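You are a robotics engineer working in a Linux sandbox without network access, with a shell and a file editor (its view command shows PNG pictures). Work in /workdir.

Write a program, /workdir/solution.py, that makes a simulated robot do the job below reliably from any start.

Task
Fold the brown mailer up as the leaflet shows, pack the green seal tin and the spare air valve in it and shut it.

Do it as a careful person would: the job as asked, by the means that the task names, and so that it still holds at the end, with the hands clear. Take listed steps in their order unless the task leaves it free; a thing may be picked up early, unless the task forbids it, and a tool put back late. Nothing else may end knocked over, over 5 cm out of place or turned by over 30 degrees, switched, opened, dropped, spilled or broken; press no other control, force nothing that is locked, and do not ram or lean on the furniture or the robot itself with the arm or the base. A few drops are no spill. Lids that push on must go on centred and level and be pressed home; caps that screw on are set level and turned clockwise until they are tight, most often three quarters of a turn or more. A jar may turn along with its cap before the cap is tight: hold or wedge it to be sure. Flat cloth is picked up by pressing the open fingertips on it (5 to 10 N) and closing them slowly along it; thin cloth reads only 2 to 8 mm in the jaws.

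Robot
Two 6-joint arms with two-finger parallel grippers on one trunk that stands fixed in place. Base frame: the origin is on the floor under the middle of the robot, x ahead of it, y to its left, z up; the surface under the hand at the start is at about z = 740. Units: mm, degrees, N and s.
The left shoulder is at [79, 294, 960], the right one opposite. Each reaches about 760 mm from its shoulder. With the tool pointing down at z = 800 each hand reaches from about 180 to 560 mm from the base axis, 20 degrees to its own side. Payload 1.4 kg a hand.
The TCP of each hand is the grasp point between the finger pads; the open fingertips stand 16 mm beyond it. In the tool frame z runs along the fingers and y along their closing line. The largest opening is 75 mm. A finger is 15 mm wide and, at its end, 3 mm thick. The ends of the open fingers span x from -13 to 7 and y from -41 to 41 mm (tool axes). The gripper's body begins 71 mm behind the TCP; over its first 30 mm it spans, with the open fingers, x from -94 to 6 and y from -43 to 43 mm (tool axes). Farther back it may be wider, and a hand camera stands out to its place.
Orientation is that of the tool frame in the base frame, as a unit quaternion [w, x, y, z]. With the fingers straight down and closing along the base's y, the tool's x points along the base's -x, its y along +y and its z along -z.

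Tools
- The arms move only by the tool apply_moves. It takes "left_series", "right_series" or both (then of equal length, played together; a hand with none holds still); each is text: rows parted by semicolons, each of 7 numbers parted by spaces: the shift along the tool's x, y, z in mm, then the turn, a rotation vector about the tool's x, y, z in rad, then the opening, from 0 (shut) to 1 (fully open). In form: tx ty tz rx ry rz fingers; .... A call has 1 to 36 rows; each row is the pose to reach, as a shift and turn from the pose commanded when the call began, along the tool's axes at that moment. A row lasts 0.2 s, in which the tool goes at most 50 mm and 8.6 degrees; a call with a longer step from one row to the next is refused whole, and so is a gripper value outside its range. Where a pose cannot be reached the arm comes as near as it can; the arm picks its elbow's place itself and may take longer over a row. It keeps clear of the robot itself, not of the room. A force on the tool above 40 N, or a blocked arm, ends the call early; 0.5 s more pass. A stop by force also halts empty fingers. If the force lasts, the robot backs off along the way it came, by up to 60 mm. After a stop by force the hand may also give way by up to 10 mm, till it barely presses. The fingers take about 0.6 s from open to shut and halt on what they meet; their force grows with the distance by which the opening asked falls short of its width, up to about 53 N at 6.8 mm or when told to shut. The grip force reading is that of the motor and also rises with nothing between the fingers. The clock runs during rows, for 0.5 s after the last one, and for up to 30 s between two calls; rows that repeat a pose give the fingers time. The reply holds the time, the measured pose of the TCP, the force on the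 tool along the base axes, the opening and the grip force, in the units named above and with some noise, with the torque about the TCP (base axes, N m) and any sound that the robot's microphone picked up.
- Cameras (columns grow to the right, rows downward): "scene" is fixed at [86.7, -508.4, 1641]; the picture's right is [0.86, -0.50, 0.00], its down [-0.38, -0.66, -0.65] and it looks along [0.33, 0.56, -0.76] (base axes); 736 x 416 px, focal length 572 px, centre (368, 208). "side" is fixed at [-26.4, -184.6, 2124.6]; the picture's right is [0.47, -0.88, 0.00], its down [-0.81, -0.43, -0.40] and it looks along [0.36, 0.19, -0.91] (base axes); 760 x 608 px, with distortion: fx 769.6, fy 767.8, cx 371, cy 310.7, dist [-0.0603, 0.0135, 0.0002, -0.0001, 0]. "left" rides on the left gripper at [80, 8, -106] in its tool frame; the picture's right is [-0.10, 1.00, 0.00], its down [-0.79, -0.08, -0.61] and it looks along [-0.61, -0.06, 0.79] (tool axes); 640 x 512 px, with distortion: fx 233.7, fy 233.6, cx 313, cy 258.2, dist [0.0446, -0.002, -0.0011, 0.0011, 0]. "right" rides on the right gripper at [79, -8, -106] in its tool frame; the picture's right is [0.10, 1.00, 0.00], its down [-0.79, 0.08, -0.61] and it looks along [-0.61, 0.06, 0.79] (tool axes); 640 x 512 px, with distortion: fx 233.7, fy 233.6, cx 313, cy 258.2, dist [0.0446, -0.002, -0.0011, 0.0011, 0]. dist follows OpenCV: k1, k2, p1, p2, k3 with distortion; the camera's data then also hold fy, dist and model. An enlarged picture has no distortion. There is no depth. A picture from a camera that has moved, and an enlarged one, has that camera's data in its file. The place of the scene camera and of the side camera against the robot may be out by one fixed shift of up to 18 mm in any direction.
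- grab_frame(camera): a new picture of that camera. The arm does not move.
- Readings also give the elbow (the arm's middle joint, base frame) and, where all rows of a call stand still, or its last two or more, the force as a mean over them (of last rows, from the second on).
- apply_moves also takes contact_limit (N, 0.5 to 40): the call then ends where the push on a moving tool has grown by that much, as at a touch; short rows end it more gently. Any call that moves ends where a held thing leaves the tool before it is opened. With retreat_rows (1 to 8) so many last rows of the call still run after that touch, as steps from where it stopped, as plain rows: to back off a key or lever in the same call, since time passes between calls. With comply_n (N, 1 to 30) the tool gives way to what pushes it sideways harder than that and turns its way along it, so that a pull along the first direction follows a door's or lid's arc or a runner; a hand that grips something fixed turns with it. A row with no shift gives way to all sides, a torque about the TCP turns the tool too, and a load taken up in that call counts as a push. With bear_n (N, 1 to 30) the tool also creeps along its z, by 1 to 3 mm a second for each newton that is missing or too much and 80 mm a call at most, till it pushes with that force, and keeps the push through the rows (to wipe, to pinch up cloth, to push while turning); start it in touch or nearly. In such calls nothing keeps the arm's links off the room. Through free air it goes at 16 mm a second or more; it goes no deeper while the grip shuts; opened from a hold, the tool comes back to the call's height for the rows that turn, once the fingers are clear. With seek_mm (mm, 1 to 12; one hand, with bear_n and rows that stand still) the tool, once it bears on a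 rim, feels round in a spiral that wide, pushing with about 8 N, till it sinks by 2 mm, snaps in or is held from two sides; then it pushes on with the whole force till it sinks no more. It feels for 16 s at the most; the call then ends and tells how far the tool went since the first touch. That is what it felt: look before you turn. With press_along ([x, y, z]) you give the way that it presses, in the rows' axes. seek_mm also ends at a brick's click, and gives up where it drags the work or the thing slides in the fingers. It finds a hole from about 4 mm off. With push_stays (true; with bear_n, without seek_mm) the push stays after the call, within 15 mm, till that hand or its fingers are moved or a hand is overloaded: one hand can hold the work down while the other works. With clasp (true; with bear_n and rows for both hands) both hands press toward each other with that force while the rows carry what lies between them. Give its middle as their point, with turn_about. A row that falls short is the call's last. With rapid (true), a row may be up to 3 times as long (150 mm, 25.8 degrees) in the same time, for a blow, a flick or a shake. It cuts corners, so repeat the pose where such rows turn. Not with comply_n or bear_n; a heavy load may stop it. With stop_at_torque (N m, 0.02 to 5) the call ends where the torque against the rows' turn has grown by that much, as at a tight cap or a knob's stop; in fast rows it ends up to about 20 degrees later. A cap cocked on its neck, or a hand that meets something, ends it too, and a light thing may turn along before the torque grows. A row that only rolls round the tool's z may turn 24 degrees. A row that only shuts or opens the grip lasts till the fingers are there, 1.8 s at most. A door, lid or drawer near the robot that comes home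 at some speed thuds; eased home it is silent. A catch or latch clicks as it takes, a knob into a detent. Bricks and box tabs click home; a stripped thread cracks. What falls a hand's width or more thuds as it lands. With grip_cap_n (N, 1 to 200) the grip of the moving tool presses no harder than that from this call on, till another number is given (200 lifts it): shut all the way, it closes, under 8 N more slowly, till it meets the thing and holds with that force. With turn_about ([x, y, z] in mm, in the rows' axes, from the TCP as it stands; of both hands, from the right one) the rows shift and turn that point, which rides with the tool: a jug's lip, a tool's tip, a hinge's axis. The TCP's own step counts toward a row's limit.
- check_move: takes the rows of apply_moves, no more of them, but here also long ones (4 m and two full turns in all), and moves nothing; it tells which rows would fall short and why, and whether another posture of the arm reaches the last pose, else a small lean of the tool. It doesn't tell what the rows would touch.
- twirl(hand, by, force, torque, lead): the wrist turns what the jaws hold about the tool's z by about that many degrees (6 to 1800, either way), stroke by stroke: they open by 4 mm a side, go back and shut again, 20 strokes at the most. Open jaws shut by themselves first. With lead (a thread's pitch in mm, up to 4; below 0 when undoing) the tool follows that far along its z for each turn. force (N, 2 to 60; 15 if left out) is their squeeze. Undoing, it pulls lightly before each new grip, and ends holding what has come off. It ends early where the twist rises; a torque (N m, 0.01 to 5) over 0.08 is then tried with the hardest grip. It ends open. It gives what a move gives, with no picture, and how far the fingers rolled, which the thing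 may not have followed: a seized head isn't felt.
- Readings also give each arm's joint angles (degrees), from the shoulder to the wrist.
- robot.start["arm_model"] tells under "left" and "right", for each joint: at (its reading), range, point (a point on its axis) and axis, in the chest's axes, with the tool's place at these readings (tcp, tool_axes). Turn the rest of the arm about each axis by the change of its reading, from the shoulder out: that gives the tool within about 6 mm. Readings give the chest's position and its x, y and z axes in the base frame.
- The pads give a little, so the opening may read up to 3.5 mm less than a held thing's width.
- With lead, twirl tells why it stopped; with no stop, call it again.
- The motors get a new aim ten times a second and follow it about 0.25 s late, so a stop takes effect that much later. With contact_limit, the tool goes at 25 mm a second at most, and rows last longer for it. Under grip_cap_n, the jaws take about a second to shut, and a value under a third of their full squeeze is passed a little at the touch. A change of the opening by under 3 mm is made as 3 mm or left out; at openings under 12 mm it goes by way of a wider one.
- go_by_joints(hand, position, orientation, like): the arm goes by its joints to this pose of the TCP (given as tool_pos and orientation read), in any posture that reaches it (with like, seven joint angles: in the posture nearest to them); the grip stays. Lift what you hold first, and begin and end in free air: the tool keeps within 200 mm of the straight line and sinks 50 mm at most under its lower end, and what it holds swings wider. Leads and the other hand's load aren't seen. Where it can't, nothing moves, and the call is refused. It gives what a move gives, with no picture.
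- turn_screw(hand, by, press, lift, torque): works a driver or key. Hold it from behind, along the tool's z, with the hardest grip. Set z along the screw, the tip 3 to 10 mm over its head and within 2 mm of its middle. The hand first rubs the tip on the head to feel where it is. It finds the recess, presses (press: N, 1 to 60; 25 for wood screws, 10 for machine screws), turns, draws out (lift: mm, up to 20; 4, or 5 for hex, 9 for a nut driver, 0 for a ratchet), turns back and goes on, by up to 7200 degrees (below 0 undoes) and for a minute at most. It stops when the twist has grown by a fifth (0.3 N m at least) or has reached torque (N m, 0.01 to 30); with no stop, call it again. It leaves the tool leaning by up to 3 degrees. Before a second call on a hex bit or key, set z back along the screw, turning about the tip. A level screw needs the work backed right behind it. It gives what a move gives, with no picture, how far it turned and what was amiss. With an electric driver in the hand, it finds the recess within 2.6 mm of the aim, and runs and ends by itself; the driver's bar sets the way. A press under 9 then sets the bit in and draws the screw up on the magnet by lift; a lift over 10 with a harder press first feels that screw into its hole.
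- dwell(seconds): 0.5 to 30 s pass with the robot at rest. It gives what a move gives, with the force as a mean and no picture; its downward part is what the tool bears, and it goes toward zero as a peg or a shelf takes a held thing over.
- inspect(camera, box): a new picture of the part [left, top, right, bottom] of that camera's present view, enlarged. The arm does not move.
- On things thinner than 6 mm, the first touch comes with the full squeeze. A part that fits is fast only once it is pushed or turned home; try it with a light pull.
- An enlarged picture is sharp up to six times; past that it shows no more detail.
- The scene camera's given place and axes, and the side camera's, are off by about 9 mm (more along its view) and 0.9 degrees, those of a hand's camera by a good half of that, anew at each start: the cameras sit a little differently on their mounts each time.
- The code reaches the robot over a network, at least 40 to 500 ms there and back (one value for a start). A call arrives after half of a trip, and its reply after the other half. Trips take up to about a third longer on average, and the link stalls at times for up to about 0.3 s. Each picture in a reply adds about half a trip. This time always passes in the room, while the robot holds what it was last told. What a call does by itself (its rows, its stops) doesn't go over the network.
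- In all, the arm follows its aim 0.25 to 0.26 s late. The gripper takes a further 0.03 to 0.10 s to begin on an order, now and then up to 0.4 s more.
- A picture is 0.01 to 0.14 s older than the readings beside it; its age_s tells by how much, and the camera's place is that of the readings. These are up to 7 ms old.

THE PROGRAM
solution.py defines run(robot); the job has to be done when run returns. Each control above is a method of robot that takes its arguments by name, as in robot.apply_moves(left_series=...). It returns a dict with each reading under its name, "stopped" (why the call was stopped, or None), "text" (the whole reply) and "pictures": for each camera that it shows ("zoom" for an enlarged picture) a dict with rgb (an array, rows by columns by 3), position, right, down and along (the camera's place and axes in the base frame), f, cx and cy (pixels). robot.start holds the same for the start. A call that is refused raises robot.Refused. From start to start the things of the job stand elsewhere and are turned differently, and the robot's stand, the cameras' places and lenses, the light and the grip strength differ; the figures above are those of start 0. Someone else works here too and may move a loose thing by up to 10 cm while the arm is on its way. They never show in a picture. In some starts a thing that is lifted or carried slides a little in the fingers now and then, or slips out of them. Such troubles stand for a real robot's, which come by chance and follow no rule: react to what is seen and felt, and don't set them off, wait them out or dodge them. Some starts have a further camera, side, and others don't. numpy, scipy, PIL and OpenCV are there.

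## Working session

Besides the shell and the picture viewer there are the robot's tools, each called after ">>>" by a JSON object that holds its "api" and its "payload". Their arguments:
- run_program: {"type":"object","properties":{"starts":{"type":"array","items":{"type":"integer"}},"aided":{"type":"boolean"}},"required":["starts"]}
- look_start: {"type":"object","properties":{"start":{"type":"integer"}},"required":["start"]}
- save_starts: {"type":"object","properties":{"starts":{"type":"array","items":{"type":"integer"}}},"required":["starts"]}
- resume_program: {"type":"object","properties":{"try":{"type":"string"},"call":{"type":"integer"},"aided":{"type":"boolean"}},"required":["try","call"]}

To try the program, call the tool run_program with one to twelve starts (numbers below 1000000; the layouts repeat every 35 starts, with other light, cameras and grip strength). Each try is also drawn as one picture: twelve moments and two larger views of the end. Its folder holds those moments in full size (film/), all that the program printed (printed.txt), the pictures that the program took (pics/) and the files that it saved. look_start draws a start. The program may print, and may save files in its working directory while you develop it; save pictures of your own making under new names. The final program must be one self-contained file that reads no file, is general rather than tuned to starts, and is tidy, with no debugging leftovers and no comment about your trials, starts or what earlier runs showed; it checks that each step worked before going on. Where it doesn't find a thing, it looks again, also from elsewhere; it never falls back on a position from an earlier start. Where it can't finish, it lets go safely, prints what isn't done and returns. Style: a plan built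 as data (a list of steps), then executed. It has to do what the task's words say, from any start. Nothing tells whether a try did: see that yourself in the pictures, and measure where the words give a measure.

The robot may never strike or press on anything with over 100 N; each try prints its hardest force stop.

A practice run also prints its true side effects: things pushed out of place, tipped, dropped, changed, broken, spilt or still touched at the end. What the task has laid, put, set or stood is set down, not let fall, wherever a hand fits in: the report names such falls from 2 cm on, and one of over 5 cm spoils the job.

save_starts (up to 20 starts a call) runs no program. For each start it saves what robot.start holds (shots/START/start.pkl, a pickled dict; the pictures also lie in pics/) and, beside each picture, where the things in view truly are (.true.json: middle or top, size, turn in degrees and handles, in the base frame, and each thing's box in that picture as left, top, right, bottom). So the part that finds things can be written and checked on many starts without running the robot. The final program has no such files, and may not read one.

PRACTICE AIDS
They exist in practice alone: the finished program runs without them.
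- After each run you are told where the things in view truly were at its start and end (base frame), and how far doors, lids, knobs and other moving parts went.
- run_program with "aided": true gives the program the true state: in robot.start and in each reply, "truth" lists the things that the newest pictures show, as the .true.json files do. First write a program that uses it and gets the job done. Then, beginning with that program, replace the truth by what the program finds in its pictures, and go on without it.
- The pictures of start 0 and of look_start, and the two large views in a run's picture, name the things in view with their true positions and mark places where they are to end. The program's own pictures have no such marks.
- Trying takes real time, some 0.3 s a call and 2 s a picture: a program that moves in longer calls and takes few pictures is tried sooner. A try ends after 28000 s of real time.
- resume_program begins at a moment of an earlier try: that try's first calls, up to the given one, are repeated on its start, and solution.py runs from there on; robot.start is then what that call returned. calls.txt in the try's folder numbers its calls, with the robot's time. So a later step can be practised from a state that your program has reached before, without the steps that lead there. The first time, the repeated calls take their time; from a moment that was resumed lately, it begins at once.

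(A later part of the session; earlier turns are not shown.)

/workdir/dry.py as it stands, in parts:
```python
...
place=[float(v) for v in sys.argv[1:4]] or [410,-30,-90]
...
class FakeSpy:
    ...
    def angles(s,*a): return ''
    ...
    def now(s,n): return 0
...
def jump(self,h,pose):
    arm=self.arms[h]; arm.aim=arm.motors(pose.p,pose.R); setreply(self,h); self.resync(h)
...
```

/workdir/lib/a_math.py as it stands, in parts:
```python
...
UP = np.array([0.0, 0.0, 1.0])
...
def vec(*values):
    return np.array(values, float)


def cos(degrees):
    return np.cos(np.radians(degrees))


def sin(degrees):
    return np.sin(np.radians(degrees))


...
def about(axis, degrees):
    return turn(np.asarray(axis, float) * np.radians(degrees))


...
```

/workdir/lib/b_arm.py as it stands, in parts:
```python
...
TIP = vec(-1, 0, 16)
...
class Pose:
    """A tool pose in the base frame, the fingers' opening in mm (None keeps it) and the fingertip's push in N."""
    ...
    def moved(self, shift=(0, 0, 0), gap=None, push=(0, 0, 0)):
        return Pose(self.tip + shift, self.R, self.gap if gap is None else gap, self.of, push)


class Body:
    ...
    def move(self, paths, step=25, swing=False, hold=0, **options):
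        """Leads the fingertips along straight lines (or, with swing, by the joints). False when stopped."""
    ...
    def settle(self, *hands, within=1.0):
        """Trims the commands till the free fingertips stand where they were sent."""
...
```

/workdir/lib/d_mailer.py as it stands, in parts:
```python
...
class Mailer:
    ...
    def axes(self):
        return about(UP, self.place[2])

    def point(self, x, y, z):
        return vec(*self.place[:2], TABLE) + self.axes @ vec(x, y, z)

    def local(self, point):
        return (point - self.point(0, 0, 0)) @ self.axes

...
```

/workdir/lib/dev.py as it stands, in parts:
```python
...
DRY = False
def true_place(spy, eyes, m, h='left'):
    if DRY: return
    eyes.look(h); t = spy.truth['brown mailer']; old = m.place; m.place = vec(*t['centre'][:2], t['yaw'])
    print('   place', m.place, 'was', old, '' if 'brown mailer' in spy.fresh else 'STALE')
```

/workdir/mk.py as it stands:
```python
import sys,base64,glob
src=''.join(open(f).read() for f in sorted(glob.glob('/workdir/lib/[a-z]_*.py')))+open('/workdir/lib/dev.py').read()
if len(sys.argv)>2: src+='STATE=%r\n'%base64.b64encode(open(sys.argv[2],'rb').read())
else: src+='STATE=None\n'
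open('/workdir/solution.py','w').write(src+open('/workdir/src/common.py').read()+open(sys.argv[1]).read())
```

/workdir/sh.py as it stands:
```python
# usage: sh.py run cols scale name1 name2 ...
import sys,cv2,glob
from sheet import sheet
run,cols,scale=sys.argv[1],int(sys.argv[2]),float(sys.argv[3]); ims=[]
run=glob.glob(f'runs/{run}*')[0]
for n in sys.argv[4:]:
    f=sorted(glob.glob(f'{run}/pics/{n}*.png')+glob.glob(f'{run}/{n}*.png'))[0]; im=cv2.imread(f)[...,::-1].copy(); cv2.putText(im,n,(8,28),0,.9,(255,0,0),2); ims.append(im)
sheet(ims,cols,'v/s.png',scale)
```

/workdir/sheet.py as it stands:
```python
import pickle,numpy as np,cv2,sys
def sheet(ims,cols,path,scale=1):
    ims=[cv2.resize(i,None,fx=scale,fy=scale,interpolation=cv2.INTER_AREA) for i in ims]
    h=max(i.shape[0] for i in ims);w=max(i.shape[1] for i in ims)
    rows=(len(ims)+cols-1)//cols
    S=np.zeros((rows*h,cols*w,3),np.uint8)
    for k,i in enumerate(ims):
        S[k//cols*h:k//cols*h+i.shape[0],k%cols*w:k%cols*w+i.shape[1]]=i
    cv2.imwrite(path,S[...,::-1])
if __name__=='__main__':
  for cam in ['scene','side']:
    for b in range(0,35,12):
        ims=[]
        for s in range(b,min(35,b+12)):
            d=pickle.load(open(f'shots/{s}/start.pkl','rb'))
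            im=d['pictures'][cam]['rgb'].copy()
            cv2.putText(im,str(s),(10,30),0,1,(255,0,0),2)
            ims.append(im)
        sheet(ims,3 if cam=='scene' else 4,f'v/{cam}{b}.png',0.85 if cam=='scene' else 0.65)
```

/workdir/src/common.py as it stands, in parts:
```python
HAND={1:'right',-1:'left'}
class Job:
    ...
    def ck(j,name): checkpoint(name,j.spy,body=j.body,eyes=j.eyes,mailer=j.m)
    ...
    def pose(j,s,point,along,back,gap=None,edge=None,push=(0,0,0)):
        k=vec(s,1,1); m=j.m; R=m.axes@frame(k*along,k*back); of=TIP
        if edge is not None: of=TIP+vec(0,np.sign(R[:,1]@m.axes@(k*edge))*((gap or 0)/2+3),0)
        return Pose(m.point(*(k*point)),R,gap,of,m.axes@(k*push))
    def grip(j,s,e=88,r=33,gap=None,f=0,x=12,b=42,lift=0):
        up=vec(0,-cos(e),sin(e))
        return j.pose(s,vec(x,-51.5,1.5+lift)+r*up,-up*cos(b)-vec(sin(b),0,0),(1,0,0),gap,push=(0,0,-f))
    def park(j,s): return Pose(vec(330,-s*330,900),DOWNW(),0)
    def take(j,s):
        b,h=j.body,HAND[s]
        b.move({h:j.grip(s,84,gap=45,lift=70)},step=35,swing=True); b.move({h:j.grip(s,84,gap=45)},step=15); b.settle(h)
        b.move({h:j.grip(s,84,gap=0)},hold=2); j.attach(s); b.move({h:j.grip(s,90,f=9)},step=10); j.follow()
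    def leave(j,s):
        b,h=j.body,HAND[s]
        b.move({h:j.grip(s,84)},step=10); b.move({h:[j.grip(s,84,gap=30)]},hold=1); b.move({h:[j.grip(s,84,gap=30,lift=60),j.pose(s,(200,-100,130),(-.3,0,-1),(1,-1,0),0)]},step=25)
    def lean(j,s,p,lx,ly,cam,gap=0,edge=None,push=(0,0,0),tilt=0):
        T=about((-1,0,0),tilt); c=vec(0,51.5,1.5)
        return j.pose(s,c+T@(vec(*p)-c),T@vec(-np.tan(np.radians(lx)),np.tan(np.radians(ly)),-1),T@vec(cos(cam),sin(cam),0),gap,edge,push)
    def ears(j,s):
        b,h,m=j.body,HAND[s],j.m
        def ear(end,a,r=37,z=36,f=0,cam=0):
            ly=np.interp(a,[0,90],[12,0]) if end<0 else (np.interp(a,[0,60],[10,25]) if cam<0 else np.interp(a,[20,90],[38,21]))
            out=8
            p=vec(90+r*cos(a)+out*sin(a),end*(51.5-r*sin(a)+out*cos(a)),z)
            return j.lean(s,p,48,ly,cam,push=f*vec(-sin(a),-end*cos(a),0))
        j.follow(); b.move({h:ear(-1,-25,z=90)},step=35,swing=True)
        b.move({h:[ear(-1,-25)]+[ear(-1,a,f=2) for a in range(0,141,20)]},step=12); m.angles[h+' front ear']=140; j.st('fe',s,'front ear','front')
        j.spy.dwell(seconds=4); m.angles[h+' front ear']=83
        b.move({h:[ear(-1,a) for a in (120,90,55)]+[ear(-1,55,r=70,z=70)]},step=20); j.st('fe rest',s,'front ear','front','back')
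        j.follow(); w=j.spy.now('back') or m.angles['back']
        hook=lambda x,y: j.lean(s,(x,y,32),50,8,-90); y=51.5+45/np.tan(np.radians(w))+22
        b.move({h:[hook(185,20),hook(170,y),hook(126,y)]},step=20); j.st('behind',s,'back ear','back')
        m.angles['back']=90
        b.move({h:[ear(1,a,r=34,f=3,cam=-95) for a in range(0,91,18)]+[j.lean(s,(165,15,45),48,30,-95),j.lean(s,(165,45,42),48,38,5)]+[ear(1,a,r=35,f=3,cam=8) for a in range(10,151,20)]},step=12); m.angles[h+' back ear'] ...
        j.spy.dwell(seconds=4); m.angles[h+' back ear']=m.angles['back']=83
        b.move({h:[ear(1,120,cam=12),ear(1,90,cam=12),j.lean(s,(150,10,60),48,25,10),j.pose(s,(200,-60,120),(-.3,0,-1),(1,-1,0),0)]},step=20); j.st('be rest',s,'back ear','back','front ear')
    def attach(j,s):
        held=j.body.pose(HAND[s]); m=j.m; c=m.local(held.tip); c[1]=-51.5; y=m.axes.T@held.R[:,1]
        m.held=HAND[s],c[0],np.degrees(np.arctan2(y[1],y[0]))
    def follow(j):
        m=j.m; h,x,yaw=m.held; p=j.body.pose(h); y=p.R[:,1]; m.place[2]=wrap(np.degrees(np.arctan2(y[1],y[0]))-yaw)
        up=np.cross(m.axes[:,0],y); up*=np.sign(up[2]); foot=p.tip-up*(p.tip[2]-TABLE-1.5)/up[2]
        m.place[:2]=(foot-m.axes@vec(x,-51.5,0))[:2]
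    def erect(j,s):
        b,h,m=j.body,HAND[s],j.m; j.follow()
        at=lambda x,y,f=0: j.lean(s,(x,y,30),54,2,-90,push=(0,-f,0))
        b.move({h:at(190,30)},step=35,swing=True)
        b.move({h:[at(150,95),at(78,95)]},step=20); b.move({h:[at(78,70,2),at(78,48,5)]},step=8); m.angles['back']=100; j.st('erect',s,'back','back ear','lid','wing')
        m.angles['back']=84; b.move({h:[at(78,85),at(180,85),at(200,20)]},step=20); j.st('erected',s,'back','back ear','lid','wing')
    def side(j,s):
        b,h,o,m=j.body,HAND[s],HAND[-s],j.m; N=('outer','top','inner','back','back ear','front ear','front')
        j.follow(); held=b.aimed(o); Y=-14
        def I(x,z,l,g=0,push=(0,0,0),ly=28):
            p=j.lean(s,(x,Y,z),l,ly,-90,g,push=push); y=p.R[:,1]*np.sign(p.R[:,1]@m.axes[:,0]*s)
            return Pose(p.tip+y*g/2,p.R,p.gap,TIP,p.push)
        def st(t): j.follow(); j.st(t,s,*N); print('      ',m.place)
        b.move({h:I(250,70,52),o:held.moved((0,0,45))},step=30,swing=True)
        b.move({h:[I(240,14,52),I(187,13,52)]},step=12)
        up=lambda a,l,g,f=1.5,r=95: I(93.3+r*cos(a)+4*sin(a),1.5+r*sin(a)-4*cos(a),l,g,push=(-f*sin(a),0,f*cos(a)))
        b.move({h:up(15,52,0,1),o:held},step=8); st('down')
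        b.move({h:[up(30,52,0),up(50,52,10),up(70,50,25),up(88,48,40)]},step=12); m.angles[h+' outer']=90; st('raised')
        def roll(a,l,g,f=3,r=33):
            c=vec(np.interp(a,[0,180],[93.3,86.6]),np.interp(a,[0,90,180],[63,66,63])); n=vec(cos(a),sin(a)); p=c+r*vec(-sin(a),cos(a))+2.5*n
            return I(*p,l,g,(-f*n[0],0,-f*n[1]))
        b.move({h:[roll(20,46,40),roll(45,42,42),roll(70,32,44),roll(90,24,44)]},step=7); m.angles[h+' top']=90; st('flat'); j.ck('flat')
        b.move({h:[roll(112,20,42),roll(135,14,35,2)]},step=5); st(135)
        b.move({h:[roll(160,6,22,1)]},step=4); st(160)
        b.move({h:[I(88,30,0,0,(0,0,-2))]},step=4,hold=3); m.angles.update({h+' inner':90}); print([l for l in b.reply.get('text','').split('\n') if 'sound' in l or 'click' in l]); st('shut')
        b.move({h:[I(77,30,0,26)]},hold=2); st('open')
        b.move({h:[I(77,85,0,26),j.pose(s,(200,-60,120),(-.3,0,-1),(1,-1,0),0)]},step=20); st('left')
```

>>> {"api": "resume_program", "payload": {"try": "046_start17", "call": 159, "aided": true}}

```text
start 17: the program ran to its end; ended at 328 s after 26 calls; force stops 0; side effects: parcel front is still touched; picture: runs/047_start17/film.png
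truly, at the start (base frame, mm): brown mailer middle [478.0, 32.0, 741.0], turned -171.0 degrees; green seal tin middle [373.0, 213.0, 748.0], turned -3.0 degrees; brown mailer inside top [479.0, 28.0, 743.0], turned -171.0 degrees; spare air valve middle [382.0, -257.0, 749.0], turned 108.0 degrees; brown mailer right front ear middle [355.0, 95.0, 741.0], turned to -0.0 degrees (shut 90.0, open 0.0); brown mailer right lid wing middle [400.0, -144.0, 741.0], turned to 0.0 degrees (shut 90.0, open 0.0); brown mailer right back ear middle [379.0, -64.0, 741.0], turned to 0.0 degrees (shut 90.0, open 0.0); brown mailer front wall middle [466.0, 113.0, 741.0], turned to 0.0 degrees (shut 90.0, open 0.0); brown mailer right inner wall middle [290.0, 3.0, 741.0], turned to -0.0 degrees (shut 90.0, open 0.0); brown mailer right wall top middle [322.0, 8.0, 741.0], turned to -0.0 degrees (shut 90.0, open 0.0); brown mailer right outer wall middle [356.0, 13.0, 741.0], turned to -0.0 degrees (shut 90.0, open 0.0); brown mailer lid middle [503.0, -128.0, 741.0], turned to -0.0 degrees (shut 90.0, open 0.0); brown mailer back wall middle [491.0, -49.0, 741.0], turned to -0.0 degrees (shut 90.0, open 0.0); brown mailer tuck flap middle [515.0, -204.0, 741.0], turned to -0.0 degrees (shut 90.0, open 0.0); brown mailer left front ear middle [577.0, 129.0, 741.0], turned to -0.0 degrees (shut 90.0, open 0.0); brown mailer left outer wall middle [601.0, 51.0, 741.0], turned to -0.0 degrees (shut 90.0, open 0.0)
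truly, at the end (base frame, mm): brown mailer middle [449.0, -26.0, 742.0], turned -91.0 degrees; green seal tin middle [373.0, 213.0, 748.0], turned -3.0 degrees; brown mailer inside top [453.0, -26.0, 743.0], turned -91.0 degrees; spare air valve middle [384.0, -261.0, 749.0], turned 104.0 degrees; brown mailer front wall middle [398.0, -25.0, 772.0], turned to 90.8 degrees (shut 90.0, open 0.0); brown mailer left front ear middle [423.0, 68.0, 770.0], turned to 80.8 degrees (shut 90.0, open 0.0); brown mailer back wall middle [512.0, -27.0, 771.0], turned to 68.5 degrees (shut 90.0, open 0.0); brown mailer right front ear middle [418.0, -116.0, 771.0], turned to 86.9 degrees (shut 90.0, open 0.0); brown mailer left outer wall middle [452.0, 98.0, 742.0], turned to 0.5 degrees (shut 90.0, open 0.0); brown mailer right wall top middle [446.0, -158.0, 793.0], turned to 33.9 degrees (shut 90.0, open 0.0); brown mailer right inner wall middle [447.0, -132.0, 810.0], turned to 67.9 degrees (shut 90.0, open 0.0); brown mailer left back ear middle [509.0, 84.0, 771.0], turned to 14.7 degrees (shut 90.0, open 0.0); brown mailer right outer wall middle [446.0, -139.0, 766.0], turned to 50.4 degrees (shut 90.0, open 0.0); brown mailer left wall top middle [453.0, 132.0, 742.0], turned to 0.1 degrees (shut 90.0, open 0.0); brown mailer right back ear middle [489.0, -122.0, 778.0], turned to 76.1 degrees (shut 90.0, open 0.0); brown mailer lid middle [542.0, -28.0, 845.0], turned to -1.0 degrees (shut 90.0, open 0.0)
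truly, parts that move: brown mailer right front ear turns from 90 (shut) to 0 (open) degrees: -0 at the start, -0 to 89.9 on the way, 86.9 at the end; brown mailer right lid wing turns from 90 (shut) to 0 (open) degrees: 0 at the start, -9.9 to 0.2 on the way, -1.5 at the end; brown mailer right back ear turns from 90 (shut) to 0 (open) degrees: 0 at the start, 0 to 95.5 on the way, 76.1 at the end; brown mailer front wall turns from 90 (shut) to 0 (open) degrees: 0 at the start, 0 to 91.6 on the way, 90.8 at the end; brown mailer right inner wall turns from 90 (shut) to 0 (open) degrees: -0 at the start, -0.1 to 122.2 on the way, 67.9 at the end; brown mailer right wall top turns from 90 (shut) to 0 (open) degrees: -0 at the start, -0 to 63.9 on the way, 33.9 at the end; brown mailer right outer wall turns from 90 (shut) to 0 (open) degrees: -0 at the start, -0 to 90.4 on the way, 50.4 at the end; brown mailer lid turns from 90 (shut) to 0 (open) degrees: -0 at the start, -2.3 to -0 on the way, -1 at the end
down [193.8 -14.9  19.6] [ 4. -4. -5.] 0.0 RO=10 RT=10 RI=9 back=70 RBE=76 RFE=80 front=92 [447.0, -20.0, 741.0] -91.
       [442.2 -22.9 -90.7]
raised [112.8 -19.2  80.5] [ 5. -2. -2.] 39.6 RO=74 RT=25 RI=6 back=70 RBE=83 RFE=88 front=91 [449.0, -22.0, 741.0] -91.
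       [443.5 -24.6 -91. ]
flat [ 77.9 -19.9  56.1] [-6. -2.  4.] 42.8 RO=90 RT=64 RI=30 back=70 RBE=95 RFE=90 front=91 [449.0, -22.0, 741.0] -91.
       [443.7 -24.5 -90.9]
CHECKPOINT flat call 170
135 [ 80.8 -16.   35.8] [-5. -2.  4.] 35.0 RO=88 RT=64 RI=77 back=70 RBE=89 RFE=89 front=91 [449.0, -22.0, 741.0] -91.
       [443.7 -24.7 -91. ]
   STOP 174 stopped in row 2 (right hand): the held thing left the tool; the commanded pose is now the measured one
160 [ 83.1 -17.   33.4] [-2. -0.  4.] 21.2 RO=89 RT=56 RI=103 back=70 RBE=89 RFE=89 front=91 [449.0, -22.0, 741.0] -91.
       [444.8 -26.  -90.9]
[]
shut [ 89.  -18.1  30.7] [-8. -4. 22.] 8.0 RO=90 RT=57 RI=122 back=69 RBE=90 RFE=90 front=91 [449.0, -22.0, 741.0] -91.
       [445.2 -26.  -90.8]
open [ 86.1 -15.9  27. ] [2. 5. 2.] 26.4 RO=90 RT=44 RI=118 back=69 RBE=89 RFE=90 front=91 [449.0, -23.0, 741.0] -91.
       [445.5 -26.9 -90.8]
left [199.4 -59.5 118.4] [-6. -0. -1.] 0.0 RO=50 RT=34 RI=68 back=68 RBE=76 RFE=87 front=91 [449.0, -26.0, 742.0] -91.
       [446.2 -28.3 -90.9]
```

```bash
cd /workdir && cat > src/x15.py <<'E'
def run(robot):
    j=Job(robot); b,m=j.body,j.m; s=1; h,o='right','left'; Y=-14
    N=('outer','top','inner','back','back ear','front ear','front')
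    def I(x,z,l,g=0,push=(0,0,0),ly=28):
        p=j.lean(s,(x,Y,z),l,ly,-90,g,push=push); y=p.R[:,1]*np.sign(p.R[:,1]@m.axes[:,0]*s)
        return Pose(p.tip+y*g/2,p.R,p.gap,TIP,p.push)
    def roll(a,l,g,f=3,r=33):
        c=vec(np.interp(a,[0,180],[93.3,86.6]),np.interp(a,[0,90,180],[63,66,63])); n=vec(cos(a),sin(a)); p=c+r*vec(-sin(a),cos(a))+2.5*n
        return I(*p,l,g,(-f*n[0],0,-f*n[1]))
    def st(t): j.st(t,s,*N)
    def snd(): print('   ',[l for l in b.reply.get('text','').split('\n') if 'sound' in l.lower() or 'click' in l], [k for k in b.reply if 'sound' in k])
    if DRY:
        m.angles.update({'back':70,'front':88,'right front ear':80,'right back ear':80,'left front ear':80,'right outer':90,'right top':90}); b.jump('left',j.grip(-1)); j.attach(-1); b.jump(h,roll(90,24,44))
    b.move({h:[roll(112,20,42),roll(135,14,35,2)]},step=5)
    j.leave(-1); true_place(j.spy,j.eyes,m); st('free')
    at=lambda x,y,f=0: j.lean(-1,(x,y,30),54,2,-90,push=(0,-f,0))
    b.move({o:at(190,30)},step=35,swing=True)
    b.move({o:[at(160,95),at(105,95)]},step=20); j.ck('behind'); b.move({o:[at(85,90),at(78,70,2),at(78,52,4)]},step=8); st('erect')
    b.move({h:[roll(160,6,22,1)]},step=4); snd(); st(160)
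    b.move({h:[I(88,30,0,0,(0,0,-2))]},step=4,hold=3); snd(); st('shut')
    b.move({h:[I(77,30,0,26)]},hold=2); snd(); st('open')
    b.move({o:[at(78,85),at(160,85),at(190,30)]},step=20); st('let go')
    b.move({h:[I(77,85,0,26),j.pose(s,(200,-60,120),(-.3,0,-1),(1,-1,0),0)]},step=20); st('left')
E
python3 mk.py src/x15.py runs/047_start17/ck_flat.pkl && python3 dry.py 445 -25 -90
```

```text
  DRY run 744 lpanel 4 carriage-left wing; llid 4 carriage-left wing row 6
  DRY run 744 llid -1 body-left wing row 6; lpanel -1 body-left wing
  DRY run 748 llid -1 body-left wing row 2
dry time 22.6
```

>>> {"api": "resume_program", "payload": {"try": "047_start17", "call": 170, "aided": true}}

```text
start 17: the program ran to its end; ended at 347 s after 27 calls; force stops 0; side effects: parcel right side is still touched; parcel right inner is still touched; parcel front is still touched; parcel leaflet is still touched; picture: runs/048_start17/film.png
truly, at the start (base frame, mm): brown mailer middle [478.0, 32.0, 741.0], turned -171.0 degrees; green seal tin middle [373.0, 213.0, 748.0], turned -3.0 degrees; brown mailer inside top [479.0, 28.0, 743.0], turned -171.0 degrees; spare air valve middle [382.0, -257.0, 749.0], turned 108.0 degrees; brown mailer right front ear middle [355.0, 95.0, 741.0], turned to -0.0 degrees (shut 90.0, open 0.0); brown mailer right lid wing middle [400.0, -144.0, 741.0], turned to 0.0 degrees (shut 90.0, open 0.0); brown mailer right back ear middle [379.0, -64.0, 741.0], turned to 0.0 degrees (shut 90.0, open 0.0); brown mailer front wall middle [466.0, 113.0, 741.0], turned to 0.0 degrees (shut 90.0, open 0.0); brown mailer right inner wall middle [290.0, 3.0, 741.0], turned to -0.0 degrees (shut 90.0, open 0.0); brown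 mailer right wall top middle [322.0, 8.0, 741.0], turned to -0.0 degrees (shut 90.0, open 0.0); brown mailer right outer wall middle [356.0, 13.0, 741.0], turned to -0.0 degrees (shut 90.0, open 0.0); brown mailer lid middle [503.0, -128.0, 741.0], turned to -0.0 degrees (shut 90.0, open 0.0); brown mailer back wall middle [491.0, -49.0, 741.0], turned to -0.0 degrees (shut 90.0, open 0.0); brown mailer tuck flap middle [515.0, -204.0, 741.0], turned to -0.0 degrees (shut 90.0, open 0.0); brown mailer left front ear middle [577.0, 129.0, 741.0], turned to -0.0 degrees (shut 90.0, open 0.0); brown mailer left outer wall middle [601.0, 51.0, 741.0], turned to -0.0 degrees (shut 90.0, open 0.0)
truly, at the end (base frame, mm): brown mailer middle [317.0, -154.0, 849.0], turned -47.0 degrees; green seal tin middle [373.0, 216.0, 748.0], turned -2.0 degrees; brown mailer inside top [319.0, -151.0, 848.0], turned -47.0 degrees; spare air valve middle [384.0, -261.0, 749.0], turned 104.0 degrees; brown mailer right front ear middle [378.0, -231.0, 874.0], turned to 89.8 degrees (shut 90.0, open 0.0); brown mailer right inner wall middle [394.0, -206.0, 855.0], turned to 123.8 degrees (shut 90.0, open 0.0); brown mailer right outer wall middle [396.0, -211.0, 851.0], turned to 90.5 degrees (shut 90.0, open 0.0); brown mailer right wall top middle [412.0, -200.0, 876.0], turned to 55.5 degrees (shut 90.0, open 0.0); brown mailer right back ear middle [416.0, -181.0, 830.0], turned to 89.9 degrees (shut 90.0, open 0.0); brown mailer front wall middle [306.0, -182.0, 906.0], turned to 78.5 degrees (shut 90.0, open 0.0); brown mailer back wall middle [363.0, -105.0, 833.0], turned to 68.5 degrees (shut 90.0, open 0.0); brown mailer right lid wing middle [489.0, -139.0, 847.0], turned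 to -1.4 degrees (shut 90.0, open 0.0); brown mailer lid middle [420.0, -65.0, 872.0], turned to 0.3 degrees (shut 90.0, open 0.0); brown mailer left front ear middle [257.0, -100.0, 917.0], turned to 80.7 degrees (shut 90.0, open 0.0); brown mailer tuck flap middle [475.0, -27.0, 910.0], turned to -0.0 degrees (shut 90.0, open 0.0); brown mailer left back ear middle [287.0, -31.0, 865.0], turned to 20.7 degrees (shut 90.0, open 0.0)
truly, parts that move: brown mailer right front ear turns from 90 (shut) to 0 (open) degrees: -0 at the start, -0 to 89.9 on the way, 89.8 at the end; brown mailer right lid wing turns from 90 (shut) to 0 (open) degrees: 0 at the start, -1.5 to 0 on the way, -1.4 at the end; brown mailer right back ear turns from 90 (shut) to 0 (open) degrees: 0 at the start, 0 to 95.5 on the way, 89.9 at the end; brown mailer front wall turns from 90 (shut) to 0 (open) degrees: 0 at the start, 0 to 91.6 on the way, 78.5 at the end; brown mailer right inner wall turns from 90 (shut) to 0 (open) degrees: -0 at the start, -0.1 to 124.2 on the way, 123.8 at the end; brown mailer right wall top turns from 90 (shut) to 0 (open) degrees: -0 at the start, -0 to 64 on the way, 55.5 at the end; brown mailer right outer wall turns from 90 (shut) to 0 (open) degrees: -0 at the start, -0 to 90.5 on the way, 90.5 at the end; brown mailer lid turns from 90 (shut) to 0 (open) degrees: -0 at the start, -1.1 to 0.3 on the way, 0.3 at the end
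   place [449. -22. -91.] was [443.7 -24.5 -90.9] 
free [ 85.7 -21.4  34.5] [-3. -2.  4.] 34.8 RO=88 RT=63 RI=79 back=70 RBE=89 RFE=89 front=84 [449.0, -22.0, 741.0] -91.
   STOP 179 stopped in row 7 (left hand): the arm was blocked (forearm on something outside); the commanded pose is now th
CHECKPOINT behind call 179
erect [ 89.6 -22.8  32.7] [-1. -1.  2.] 35.2 RO=88 RT=61 RI=81 back=70 RBE=89 RFE=89 front=83 [434.0, -29.0, 743.0] -83.
    [] []
160 [ 92.9 -21.7  29.8] [-9. -7.  9.] 22.4 RO=89 RT=55 RI=105 back=70 RBE=89 RFE=89 front=83 [436.0, -28.0, 743.0] -84.
    [] []
shut [ 94.7 -21.9  29.2] [-8. -8.  9.] 8.8 RO=90 RT=57 RI=123 back=69 RBE=90 RFE=90 front=83 [440.0, -25.0, 742.0] -86.
    [] []
open [ 93.  -19.6  30.2] [-1. -2.  1.] 26.2 RO=90 RT=41 RI=115 back=69 RBE=91 RFE=90 front=83 [438.0, -30.0, 742.0] -84.
   STOP 192 stopped in row 8 (left hand): the arm was blocked (forearm on something outside); the commanded pose is now th
let go [ 90.5 -14.7  31.3] [ 1. -0.  0.] 26.0 RO=89 RT=44 RI=111 back=69 RBE=89 RFE=89 front=83 [453.0, -29.0, 742.0] -92.
left [199.4 -56.5 120.8] [-7. -0. -0.] 8.0 RO=90 RT=55 RI=124 back=68 RBE=90 RFE=90 front=78 [317.0, -154.0, 849.0] -47.
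```

```bash
cd /workdir && python3 - <<'E'
s=open('src/x15.py').read()
s=s.replace("j.lean(-1,(x,y,30),54,2,-90","j.lean(-1,(x,y,30),46,12,-90").replace("[at(160,95),at(105,95)]","[at(165,84),at(100,84)]").replace("[at(85,90),at(78,70,2),at(78,52,4)]","[at(92,70,2),at(88,52,4)]").replace("[at(78,85),at(160,85),at(190,30)]","[at(90,82),at(160,82),at(180,30)]").replace("[I(77,85,0,26),j.pose(s,(200,-60,120),(-.3,0,-1),(1,-1,0),0)]","[I(77,95,0,26)]")
open('src/x15.py','w').write(s)
E
python3 mk.py src/x15.py runs/047_start17/ck_flat.pkl && python3 dry.py 445 -25 -90
```

```text
  DRY run 744 lpanel -0 body-left wing; llid -0 body-left wing row 6
  DRY run 744 llid -1 body-left wing row 1; lpanel -1 carriage-left wing
  DRY run 748 llid -1 carriage-left wing row 2
dry time 20.200000000000003
```

>>> {"api": "resume_program", "payload": {"try": "047_start17", "call": 170, "aided": true}}

```text
start 17: the program ran to its end; ended at 343 s after 27 calls; force stops 0; side effects: parcel front is still touched; parcel right side is still touched; parcel right inner is still touched; picture: runs/049_start17/film.png
truly, at the start (base frame, mm): brown mailer middle [478.0, 32.0, 741.0], turned -171.0 degrees; green seal tin middle [373.0, 213.0, 748.0], turned -3.0 degrees; brown mailer inside top [479.0, 28.0, 743.0], turned -171.0 degrees; spare air valve middle [382.0, -257.0, 749.0], turned 108.0 degrees; brown mailer right front ear middle [355.0, 95.0, 741.0], turned to -0.0 degrees (shut 90.0, open 0.0); brown mailer right lid wing middle [400.0, -144.0, 741.0], turned to 0.0 degrees (shut 90.0, open 0.0); brown mailer right back ear middle [379.0, -64.0, 741.0], turned to 0.0 degrees (shut 90.0, open 0.0); brown mailer front wall middle [466.0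, 113.0, 741.0], turned to 0.0 degrees (shut 90.0, open 0.0); brown mailer right inner wall middle [290.0, 3.0, 741.0], turned to -0.0 degrees (shut 90.0, open 0.0); brown mailer right wall top middle [322.0, 8.0, 741.0], turned to -0.0 degrees (shut 90.0, open 0.0); brown mailer right outer wall middle [356.0, 13.0, 741.0], turned to -0.0 degrees (shut 90.0, open 0.0); brown mailer lid middle [503.0, -128.0, 741.0], turned to -0.0 degrees (shut 90.0, open 0.0); brown mailer back wall middle [491.0, -49.0, 741.0], turned to -0.0 degrees (shut 90.0, open 0.0); brown mailer tuck flap middle [515.0, -204.0, 741.0], turned to -0.0 degrees (shut 90.0, open 0.0); brown mailer left front ear middle [577.0, 129.0, 741.0], turned to -0.0 degrees (shut 90.0, open 0.0); brown mailer left outer wall middle [601.0, 51.0, 741.0], turned to -0.0 degrees (shut 90.0, open 0.0)
truly, at the end (base frame, mm): brown mailer middle [437.0, -39.0, 788.0], turned -89.0 degrees; green seal tin middle [373.0, 213.0, 748.0], turned -3.0 degrees; brown mailer inside top [441.0, -39.0, 788.0], turned -89.0 degrees; spare air valve middle [384.0, -261.0, 749.0], turned 104.0 degrees; brown mailer right front ear middle [419.0, -122.0, 846.0], turned to 89.3 degrees (shut 90.0, open 0.0); brown mailer right inner wall middle [454.0, -109.0, 835.0], turned to 111.7 degrees (shut 90.0, open 0.0); brown mailer right outer wall middle [451.0, -127.0, 830.0], turned to 89.3 degrees (shut 90.0, open 0.0); brown mailer right wall top middle [464.0, -121.0, 859.0], turned to 43.6 degrees (shut 90.0, open 0.0); brown mailer left inner wall middle [435.0, 150.0, 763.0], turned to 0.3 degrees (shut 90.0, open 0.0); brown mailer left wall top middle [435.0, 117.0, 766.0], turned to 0.5 degrees (shut 90.0, open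 0.0); brown mailer right back ear middle [490.0, -125.0, 817.0], turned to 89.2 degrees (shut 90.0, open 0.0); brown mailer front wall middle [395.0, -32.0, 838.0], turned to 76.9 degrees (shut 90.0, open 0.0); brown mailer left back ear middle [497.0, 72.0, 777.0], turned to 20.7 degrees (shut 90.0, open 0.0); brown mailer left outer wall middle [435.0, 83.0, 770.0], turned to 1.9 degrees (shut 90.0, open 0.0); brown mailer back wall middle [505.0, -38.0, 789.0], turned to 68.8 degrees (shut 90.0, open 0.0); brown mailer left lid wing middle [560.0, 75.0, 829.0], turned to -0.2 degrees (shut 90.0, open 0.0)
truly, parts that move: brown mailer right front ear turns from 90 (shut) to 0 (open) degrees: -0 at the start, -0 to 89.8 on the way, 89.3 at the end; brown mailer right lid wing turns from 90 (shut) to 0 (open) degrees: 0 at the start, -1.5 to 0 on the way, -1.5 at the end; brown mailer right back ear turns from 90 (shut) to 0 (open) degrees: 0 at the start, 0 to 95.4 on the way, 89.2 at the end; brown mailer front wall turns from 90 (shut) to 0 (open) degrees: 0 at the start, 0 to 91.3 on the way, 76.9 at the end; brown mailer right inner wall turns from 90 (shut) to 0 (open) degrees: -0 at the start, -0 to 122.4 on the way, 111.7 at the end; brown mailer right wall top turns from 90 (shut) to 0 (open) degrees: -0 at the start, -0 to 64.1 on the way, 43.6 at the end; brown mailer right outer wall turns from 90 (shut) to 0 (open) degrees: -0 at the start, -0 to 90.4 on the way, 89.3 at the end; brown mailer lid turns from 90 (shut) to 0 (open) degrees: -0 at the start, -1 to -0 on the way, -1 at the end
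   place [448. -23. -91.] was [443.7 -24.5 -90.9] 
free [ 85.1 -20.8  34.3] [-3.  0.  3.] 34.8 RO=88 RT=63 RI=80 back=70 RBE=89 RFE=89 front=84 [448.0, -23.0, 741.0] -91.
CHECKPOINT behind call 179
erect [ 92.6 -23.3  31.5] [-2. -2.  3.] 35.0 RO=88 RT=61 RI=81 back=70? RBE=89 RFE=89 front=83 [441.0, -34.0, 742.0] -88.
    [] []
160 [ 96.2 -24.1  28.5] [-9. -5. 11.] 22.0 RO=89 RT=55 RI=105 back=70? RBE=89 RFE=89 front=83 [441.0, -34.0, 742.0] -88.
    [] []
shut [ 98.9 -23.   27.7] [ -6. -10.  10.] 8.4 RO=90 RT=57 RI=122 back=70? RBE=90 RFE=90 front=83 [444.0, -31.0, 741.0] -89.
    [] []
open [ 97.6 -20.2  26.6] [ 4.  3. -1.] 25.6 RO=90 RT=43 RI=116 back=70? RBE=89 RFE=89 front=83 [443.0, -36.0, 742.0] -88.
let go [ 97.1 -19.7  26.8] [ 4.  1. -3.] 25.8 RO=90 RT=43 RI=115 back=69 RBE=89 RFE=89 front=83 [447.0, -36.0, 742.0] -90.
left [ 93.6 -12.8  95.2] [ 0.  0. -4.] 25.6 RO=89 RT=44 RI=112 back=69 RBE=89 RFE=89 front=77 [437.0, -39.0, 788.0] -89.
```

```bash
cd /workdir && python3 - <<'E'
s=open('src/common.py').read()
a=s.index("    def take(j,s):"); b=s.index("    def lean(j,s")
s=s[:a]+'''    def take(j,s,e=84):
        b,h=j.body,HAND[s]
        b.move({h:j.grip(s,e,r=100,gap=50)},step=35,swing=True); b.move({h:j.grip(s,e,gap=50)},step=15); b.settle(h)
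        b.move({h:j.grip(s,e,gap=0)},hold=2); b.move({h:j.grip(s,90,f=9)},step=10); j.attach(s); j.m.angles['front']=90
    def leave(j,s,e=84):
        b,h,m=j.body,HAND[s],j.m; j.follow(); p=b.pose(h); c=m.point(0,-51.5,1.5); T=about(m.axes[:,0],90-e)
        p=Pose(c+T@(p.tip-c),T@p.R); m.angles['front']=e
        b.move({h:p},step=10); b.move({h:p.moved(gap=36)},hold=1); b.move({h:[p.moved(T@UP*60),j.pose(s,(200,-100,130),(-.3,0,-1),(1,-1,0),0)]},step=25)
    def carry(j,s,goal,lift=35):
        b,h,m=j.body,HAND[s],j.m; j.follow(); held=b.pose(h); p,R=m.local(held.tip),m.axes.T@held.R; a=m.place.copy(); goal=vec(*goal); p[2]=34
        def at(f,lift):
            m.place=a+f*(goal-a); return Pose(m.point(*p)+lift*UP,m.axes@R)
        b.move({h:[at(0,lift)]+[at(f,lift) for f in (.25,.5,.75,1)]+[at(1,8),at(1,0).moved(push=(0,0,-9))]},step=20); j.follow()
'''+s[b:]
a=s.index("        j.follow(); w=j.spy.now('back')"); b=s.index("    def attach(j,s):")
s=s[:a]+'''        j.follow(); hook=lambda x,y: j.lean(s,(x,y,22),48,10,-90); y=82
        b.move({h:[hook(185,20),hook(170,y),hook(124,y)]},step=20); j.st('behind',s,'back ear','back')
        b.move({h:[ear(1,a,r=34,z=22+10*sin(a),f=3,cam=-95) for a in range(0,91,18)]},step=12); j.st('be1',s,'back ear','back','front ear'); j.follow()
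        b.move({h:[j.lean(s,(165,15,40),48,30,-95),j.lean(s,(160,45,30),48,38,5)]+[ear(1,a,r=37,z=28,f=2,cam=8) for a in range(10,151,20)]},step=12); m.angles[h+' back ear']=140; j.st('be',s,'back ear','back','front ear')
        j.spy.dwell(seconds=3); m.angles[h+' back ear']=m.angles['back']=83
        b.move({h:[ear(1,120,z=28,cam=12),ear(1,90,z=28,cam=12),j.lean(s,(150,10,60),48,25,10),j.pose(s,(200,-60,120),(-.3,0,-1),(1,-1,0),0)]},step=20); j.st('be rest',s,'back ear','back','front ear')
'''+s[b:]
s=s.replace("j.lean(s,(x,y,30),54,2,-90,push","j.lean(s,(x,y,28),52,3,-90,push").replace("at(150,95),at(78,95)","at(150,85),at(78,85)").replace("at(78,85),at(180,85)","at(78,80),at(160,80)")
s=s.replace("b.move({h:[I(77,85,0,26),j.pose(s,(200,-60,120),(-.3,0,-1),(1,-1,0),0)]},step=20); st('left')","b.move({h:[I(70,85,0,40)]},step=20); st('left')").replace("I(77,30,0,26)","I(70,30,0,40)")
s=s.replace("b.move({h:[roll(160,6,22,1)]},step=4); st(160)","b.move({h:[roll(160,6,22,1)]},step=4); st(160); j.ck('160')")
open('src/common.py','w').write(s)
E
cat > src/x16.py <<'E'
def run(robot):
    j=Job(robot); b,m,spy=j.body,j.m,j.spy; P,H='left','right'
    hold=lambda z,f=0,n=0,y=92,t=52: m.pose((15,y,z),(-.25,-sin(t),-cos(t)),(1,0,0),0,of=vec(-1,3,16),push=(0,-n,-f))
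    tip=lambda y,z,u=0,n=0,f=0,x=25,t=0: m.pose((x,y,z),(-sin(t),sin(u)*cos(t),-cos(u)*cos(t)),(1,0,0),0,of=vec(-1,-3,16),push=(0,n,-f))
    arc=lambda a,r=164.3,u=-3,n=0,rad=0,t=0,f=0: tip(51.5-r*cos(a),-2+r*sin(a),u,n+rad*cos(a)+f*sin(a),rad*sin(a)-f*cos(a),t=t)
    sw=lambda a,f=3: arc(a,np.interp(a,[90,135],[85,66]),np.interp(a,[60,90,135],[52,35,8]),f=f,t=15)
    if DRY: b.jump(P,sw(90)); b.jump(H,hold(3))
    b.move({P:[sw(k) for k in np.linspace(90,133,4)]},step=15); spy.dwell(seconds=10); j.st('over',-1,'back')
    b.move({P:[sw(k,0) for k in np.linspace(130,70,4)]+[tip(-100,120,20)]},step=20)
    b.move({P:tip(-250,150,0),H:[hold(25),hold(150,y=130,t=20)]},step=25); j.st('standing',-1,'back')
    th=spy.now('back') or 86
    def grip(th,e,r=33,gap=None,f=0,x=45,b=28):
        up=vec(0,-cos(e),sin(e)); c=vec(x,51.5-103*cos(th),1.5+103*sin(th))
        return m.pose(c+r*up,-up*cos(b)-vec(sin(b),0,0),(1,0,0),gap,push=(0,0,-f))
    b.move({H:[grip(th,th,100,50),grip(th,th,33,50)]},step=20); b.settle(H)
    b.move({H:grip(th,th,33,0)},hold=3)
    b.move({H:[grip(k,90-4*k/th) for k in np.linspace(th,0,7)[1:]],P:j.park(-1)},step=15); j.st('down',1,'back','front'); m.angles.update(back=84,front=90)
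    true_place(spy,j.eyes,m); j.attach(1); j.carry(1,(445,-70,-90)); j.body.move({P:j.pose(-1,(200,-100,130),(-.3,0,-1),(1,-1,0),0)},step=35,swing=True)
    true_place(spy,j.eyes,m); j.attach(1); j.ck('turned')
    j.ears(-1); j.carry(1,(445,-20,-90),20)
    j.leave(1,58); true_place(spy,j.eyes,m); j.st('free',-1,'front','back'); j.take(-1,58); true_place(spy,j.eyes,m,'right'); j.attach(-1)
    j.ears(1); j.ck('ears'); j.erect(1); j.ck('ready'); j.side(1)
E
python3 mk.py src/x16.py runs/041_start17/ck_s90.pkl && python3 dry.py 478 32 -171
```

```text
  DRY run 739 hands 22 finger-finger row 6/7
  DRY ears 694 lpanel 3 carriage-left wing; llid 3 carriage-left wing row 6
  DRY ears 694 rpanel 2 carriage-right wing; rlid 2 carriage-right wing row 6
  DRY ears 695 hands 21 carriage-carriage row 42/43
  DRY erect 709 rlid 7 body-right wing row 7
  DRY erect 709 rlid -1 body-right wing row 2; rpanel -1 carriage-right wing
  DRY erect 710 rlid -1 carriage-right wing row 0
  DRY side 726 rpanel -0 carriage-right inner
  DRY side 731 hands 15 finger-carriage row 2/3
dry time 125.4
```

```bash
cd /workdir && sed -i 's/gap=None,f=0,x=12,b=42,lift=0/gap=None,f=0,x=20,b=44,lift=0/; s/I(70,30,0,40)/I(72,30,0,36)/; s/I(70,85,0,40)/I(72,85,0,36)/' src/common.py && python3 mk.py src/x16.py runs/041_start17/ck_s90.pkl && python3 dry.py 478 32 -171 | grep hands
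```

```text
  DRY run 739 hands 22 finger-finger row 6/7
```

>>> {"api": "resume_program", "payload": {"try": "041_start17", "call": 62, "aided": true}}

```text
start 17: the program ran to its end; ended at 302 s after 111 calls; force stops 0; side effects: parcel front is still touched; picture: runs/050_start17/film.png
truly, at the start (base frame, mm): brown mailer middle [478.0, 32.0, 741.0], turned -171.0 degrees; green seal tin middle [373.0, 213.0, 748.0], turned -3.0 degrees; brown mailer inside top [479.0, 28.0, 743.0], turned -171.0 degrees; spare air valve middle [382.0, -257.0, 749.0], turned 108.0 degrees; brown mailer right front ear middle [355.0, 95.0, 741.0], turned to -0.0 degrees (shut 90.0, open 0.0); brown mailer right lid wing middle [400.0, -144.0, 741.0], turned to 0.0 degrees (shut 90.0, open 0.0); brown mailer right back ear middle [379.0, -64.0, 741.0], turned to 0.0 degrees (shut 90.0, open 0.0); brown mailer front wall middle [466.0, 113.0, 741.0], turned to 0.0 degrees (shut 90.0, open 0.0); brown mailer right inner wall middle [290.0, 3.0, 741.0], turned to -0.0 degrees (shut 90.0, open 0.0); brown mailer right wall top middle [322.0, 8.0, 741.0], turned to -0.0 degrees (shut 90.0, open 0.0); brown mailer right outer wall middle [356.0, 13.0, 741.0], turned to -0.0 degrees (shut 90.0, open 0.0); brown mailer lid middle [503.0, -128.0, 741.0], turned to -0.0 degrees (shut 90.0, open 0.0); brown mailer back wall middle [491.0, -49.0, 741.0], turned to -0.0 degrees (shut 90.0, open 0.0); brown mailer tuck flap middle [515.0, -204.0, 741.0], turned to -0.0 degrees (shut 90.0, open 0.0); brown mailer left front ear middle [577.0, 129.0, 741.0], turned to -0.0 degrees (shut 90.0, open 0.0); brown mailer left outer wall middle [601.0, 51.0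, 741.0], turned to -0.0 degrees (shut 90.0, open 0.0)
truly, at the end (base frame, mm): brown mailer middle [456.0, -16.0, 741.0], turned -91.0 degrees; green seal tin middle [373.0, 213.0, 748.0], turned -3.0 degrees; brown mailer inside top [460.0, -16.0, 743.0], turned -91.0 degrees; spare air valve middle [401.0, -319.0, 749.0], turned 77.0 degrees; brown mailer front wall middle [406.0, -15.0, 772.0], turned to 91.8 degrees (shut 90.0, open 0.0); brown mailer left front ear middle [429.0, 81.0, 770.0], turned to 72.2 degrees (shut 90.0, open 0.0); brown mailer right front ear middle [427.0, -110.0, 770.0], turned to 78.1 degrees (shut 90.0, open 0.0); brown mailer right outer wall middle [455.0, -140.0, 742.0], turned to 0.2 degrees (shut 90.0, open 0.0); brown mailer right inner wall middle [454.0, -190.0, 773.0], turned to 0.3 degrees (shut 90.0, open 0.0); brown mailer right back ear middle [512.0, -128.0, 771.0], turned to 12.3 degrees (shut 90.0, open 0.0); brown mailer right lid wing middle [544.0, -121.0, 846.0], turned to 1.1 degrees (shut 90.0, open 0.0); brown mailer left outer wall middle [458.0, 108.0, 742.0], turned to 0.2 degrees (shut 90.0, open 0.0); brown mailer back wall middle [518.0, -17.0, 770.0], turned to 70.5 degrees (shut 90.0, open 0.0); brown mailer right wall top middle [454.0, -172.0, 745.0], turned to 57.4 degrees (shut 90.0, open 0.0); brown mailer left back ear middle [514.0, 95.0, 771.0], turned to 13.4 degrees (shut 90.0, open 0.0); brown mailer left wall top middle [458.0, 142.0, 742.0], turned to -0.0 degrees (shut 90.0, open 0.0)
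truly, parts that move: brown mailer right front ear turns from 90 (shut) to 0 (open) degrees: -0 at the start, -0.1 to 134.3 on the way, 78.1 at the end; brown mailer right lid wing turns from 90 (shut) to 0 (open) degrees: 0 at the start, -0.9 to 1.1 on the way, 1.1 at the end; brown mailer right back ear turns from 90 (shut) to 0 (open) degrees: 0 at the start, -0.4 to 20.3 on the way, 12.3 at the end; brown mailer front wall turns from 90 (shut) to 0 (open) degrees: 0 at the start, -2.7 to 91.9 on the way, 91.8 at the end; brown mailer right inner wall turns from 90 (shut) to 0 (open) degrees: -0 at the start, -0.1 to 10.7 on the way, 0.3 at the end; brown mailer right wall top turns from 90 (shut) to 0 (open) degrees: -0 at the start, -0.1 to 97 on the way, 57.4 at the end; brown mailer right outer wall turns from 90 (shut) to 0 (open) degrees: -0 at the start, -1.8 to 6.8 on the way, 0.2 at the end; brown mailer lid turns from 90 (shut) to 0 (open) degrees: -0 at the start, -2.4 to 0.7 on the way, -0.8 at the end
=69 [450.0, -75.0, 741.0] -91.
be1 [-94.   13.8  36.3] [ 6. -1. -4.] 0.0 LBE=18 back=80 LFE=82 [450.0, -75.0, 741.0] -91.
be [-59.4  32.5  33.5] [-4.  4.  2.] 0.0 LBE=13 back=67 LFE=82 [450.0, -75.0, 741.0] -91.
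be rest [-200.7  -60.7  120.2] [-8.  2. -2.] 0.0 LBE=13? back=67 LFE=72 [450.0, -74.0, 741.0] -91.
   place [458. -20. -91.] was [446.8 -24.  -90.8] 
free [-146.1  -72.8  120. ] [-2.  0.  1.] 0.0 front=51 back=68? [458.0, -20.0, 741.0] -91.
   place [474. -24. -91.] was [458. -20. -91.] 
fe [ 69.8 -27.3  32.3] [ 8. -1. -4.] 0.0 RFE=134 front=87 [474.0, -23.0, 741.0] -92.
fe rest [139.8   1.1  69.4] [-6.  1.  1.] 0.0 RFE=78 front=87 back=68 [473.0, -23.0, 741.0] -92.
behind [126.3  77.9  19.5] [11. -1. -4.] 0.0 RBE=2 back=68 [473.0, -23.0, 741.0] -92.
be1 [97.3 13.8 31.5] [ 7. -1. -5.] 0.0 RBE=16 back=78 RFE=78 [471.0, -24.0, 741.0] -93.
be [63.5 34.  30.3] [-6. -2.  3.] 0.0 RBE=12 back=72 RFE=78 [471.0, -23.0, 741.0] -92.
be rest [202.5 -58.1 120.7] [-7.  0. -1.] 0.0 RBE=12? back=72 RFE=74 [471.0, -23.0, 741.0] -92.
CHECKPOINT ears call 139
erect [84.2 48.8 21.6] [12. -4. -3.] 0.0 back=97 RBE=20 lid=-2 RW=-1 [461.0, -21.0, 741.0] -93.
erected [202.5  17.8  26.4] [ 9. -3. -4.] 0.0 back=79 RBE=18 lid=-1 RW=-1? [461.0, -21.0, 741.0] -92.
CHECKPOINT ready call 147
down [197.1 -11.6  16.9] [ 1. -1. -5.] 0.0 RO=7 RT=10 RI=9 back=71 RBE=18 RFE=74 front=91 [456.0, -13.0, 741.0] -91.
       [449.8 -16.5 -91. ]
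raised [115.2 -15.5  80.6] [ 6. -1. -2.] 39.6 RO=6 RT=97 RI=11 back=71 RBE=18 RFE=74 front=92 [456.0, -13.0, 741.0] -91.
       [450.  -16.6 -90.9]
flat [ 81.  -18.4  52.5] [-5. -2.  1.] 42.6 RO=0 RT=57 RI=0 back=71 RBE=12 RFE=76 front=92 [456.0, -14.0, 741.0] -91.
       [450.1 -16.7 -90.8]
CHECKPOINT flat call 158
135 [ 88.3 -16.9  34.2] [-6. -2.  1.] 34.6 RO=0 RT=57 RI=0 back=71 RBE=12 RFE=76 front=92 [456.0, -14.0, 741.0] -91.
       [450.2 -16.7 -90.8]
160 [ 91.7 -15.   30.2] [-6. -4.  2.] 22.4 RO=0 RT=57 RI=0 back=71 RBE=12 RFE=76 front=92 [456.0, -14.0, 741.0] -91.
       [450.2 -16.8 -90.8]
CHECKPOINT 160 call 164
[]
shut [ 88.  -15.1  29.5] [-5. -5.  7.] 2.0 RO=0 RT=57 RI=0 back=70 RBE=12 RFE=89 front=92 [456.0, -16.0, 741.0] -91.
       [451.1 -18.6 -90.7]
open [ 95.7 -15.8  27.7] [ 5.  4. -3.] 36.0 RO=0 RT=57 RI=0 back=70 RBE=12 RFE=78 front=92 [456.0, -16.0, 741.0] -91.
       [451.  -18.6 -90.7]
left [ 91.1 -11.   87.7] [-0.  0. -4.] 36.0 RO=0 RT=57 RI=0 back=70 RBE=12 RFE=78 front=92 [456.0, -16.0, 741.0] -91.
       [450.9 -18.7 -90.7]
```

```bash
cd /workdir && head -14 runs/050_start17/printed.txt; ls runs/050_start17/pics/*.png | xargs -n1 basename | tr '\n' ' '
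```

```text
over [ 21.6 111.6  58.9] [-5.  6. 13.] 0.0 back=137 [492.0, -55.0, 777.0] -171.
standing [  25.2 -249.9  153. ] [ 6. -0.  0.] 0.0 back=77 [495.0, -11.0, 792.0] -173.
down [ 42.3 -48.3  37.5] [-0.  1.  9.] 2.4 back=69 front=88 [492.0, 31.0, 741.0] -171.
   place [ 492.   31. -171.] was [ 474.7   33.4 -170.5] 
   place [450. -75. -91.] was [443.9 -72.5 -90.3] 
CHECKPOINT turned call 83
fe [-68.  -25.7  33.2] [ 7. -1. -3.] 0.0 LFE=141 front=88 [450.0, -75.0, 742.0] -91.
fe rest [-136.2    5.8   72.7] [ 0. -0. -4.] 0.0 LFE=82 front=88 back=69 [450.0, -75.0, 741.0] -91.
behind [-123.3   83.8   23.4] [-6.  2.  3.] 0.0 LBE=0 back=69 [450.0, -75.0, 741.0] -91.
be1 [-94.   13.8  36.3] [ 6. -1. -4.] 0.0 LBE=18 back=80 LFE=82 [450.0, -75.0, 741.0] -91.
be [-59.4  32.5  33.5] [-4.  4.  2.] 0.0 LBE=13 back=67 LFE=82 [450.0, -75.0, 741.0] -91.
be rest [-200.7  -60.7  120.2] [-8.  2. -2.] 0.0 LBE=13? back=67 LFE=72 [450.0, -74.0, 741.0] -91.
   place [458. -20. -91.] was [446.8 -24.  -90.8] 
free [-146.1  -72.8  120. ] [-2.  0.  1.] 0.0 front=51 back=68? [458.0, -20.0, 741.0] -91.
081_left.png 085_left.png 086_right.png 090_left.png 091_right.png 100_right.png 102_left.png 103_left.png 107_left.png 111_left.png 112_right.png 115_left.png 117_right.png 119_left.png 120_right.png 123_left.png 124_right.png 128_left.png 129_right.png 132_left.png 134_right.png 140_left.png 141_left.png 142_right.png 147_right.png 151_right.png 152_left.png 156_right.png 157_left.png 159_right.png 160_left.png 162_right.png 163_left.png 167_right.png 168_left.png 171_right.png 172_left.png 177_right.png 178_left.png 180_right.png 181_left.png 186_right.png 187_left.png 189_right.png 190_left.png 192_right.png 193_left.png 195_right.png 196_left.png 198_right.png 199_left.png 202_right.png 203_left.png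 205_right.png 206_left.png 208_right.png 209_left.png 
```

```bash
cd /workdir && python3 sh.py 050 3 0.75 115 119 123 159 162 167
```

```text
(no output)
```

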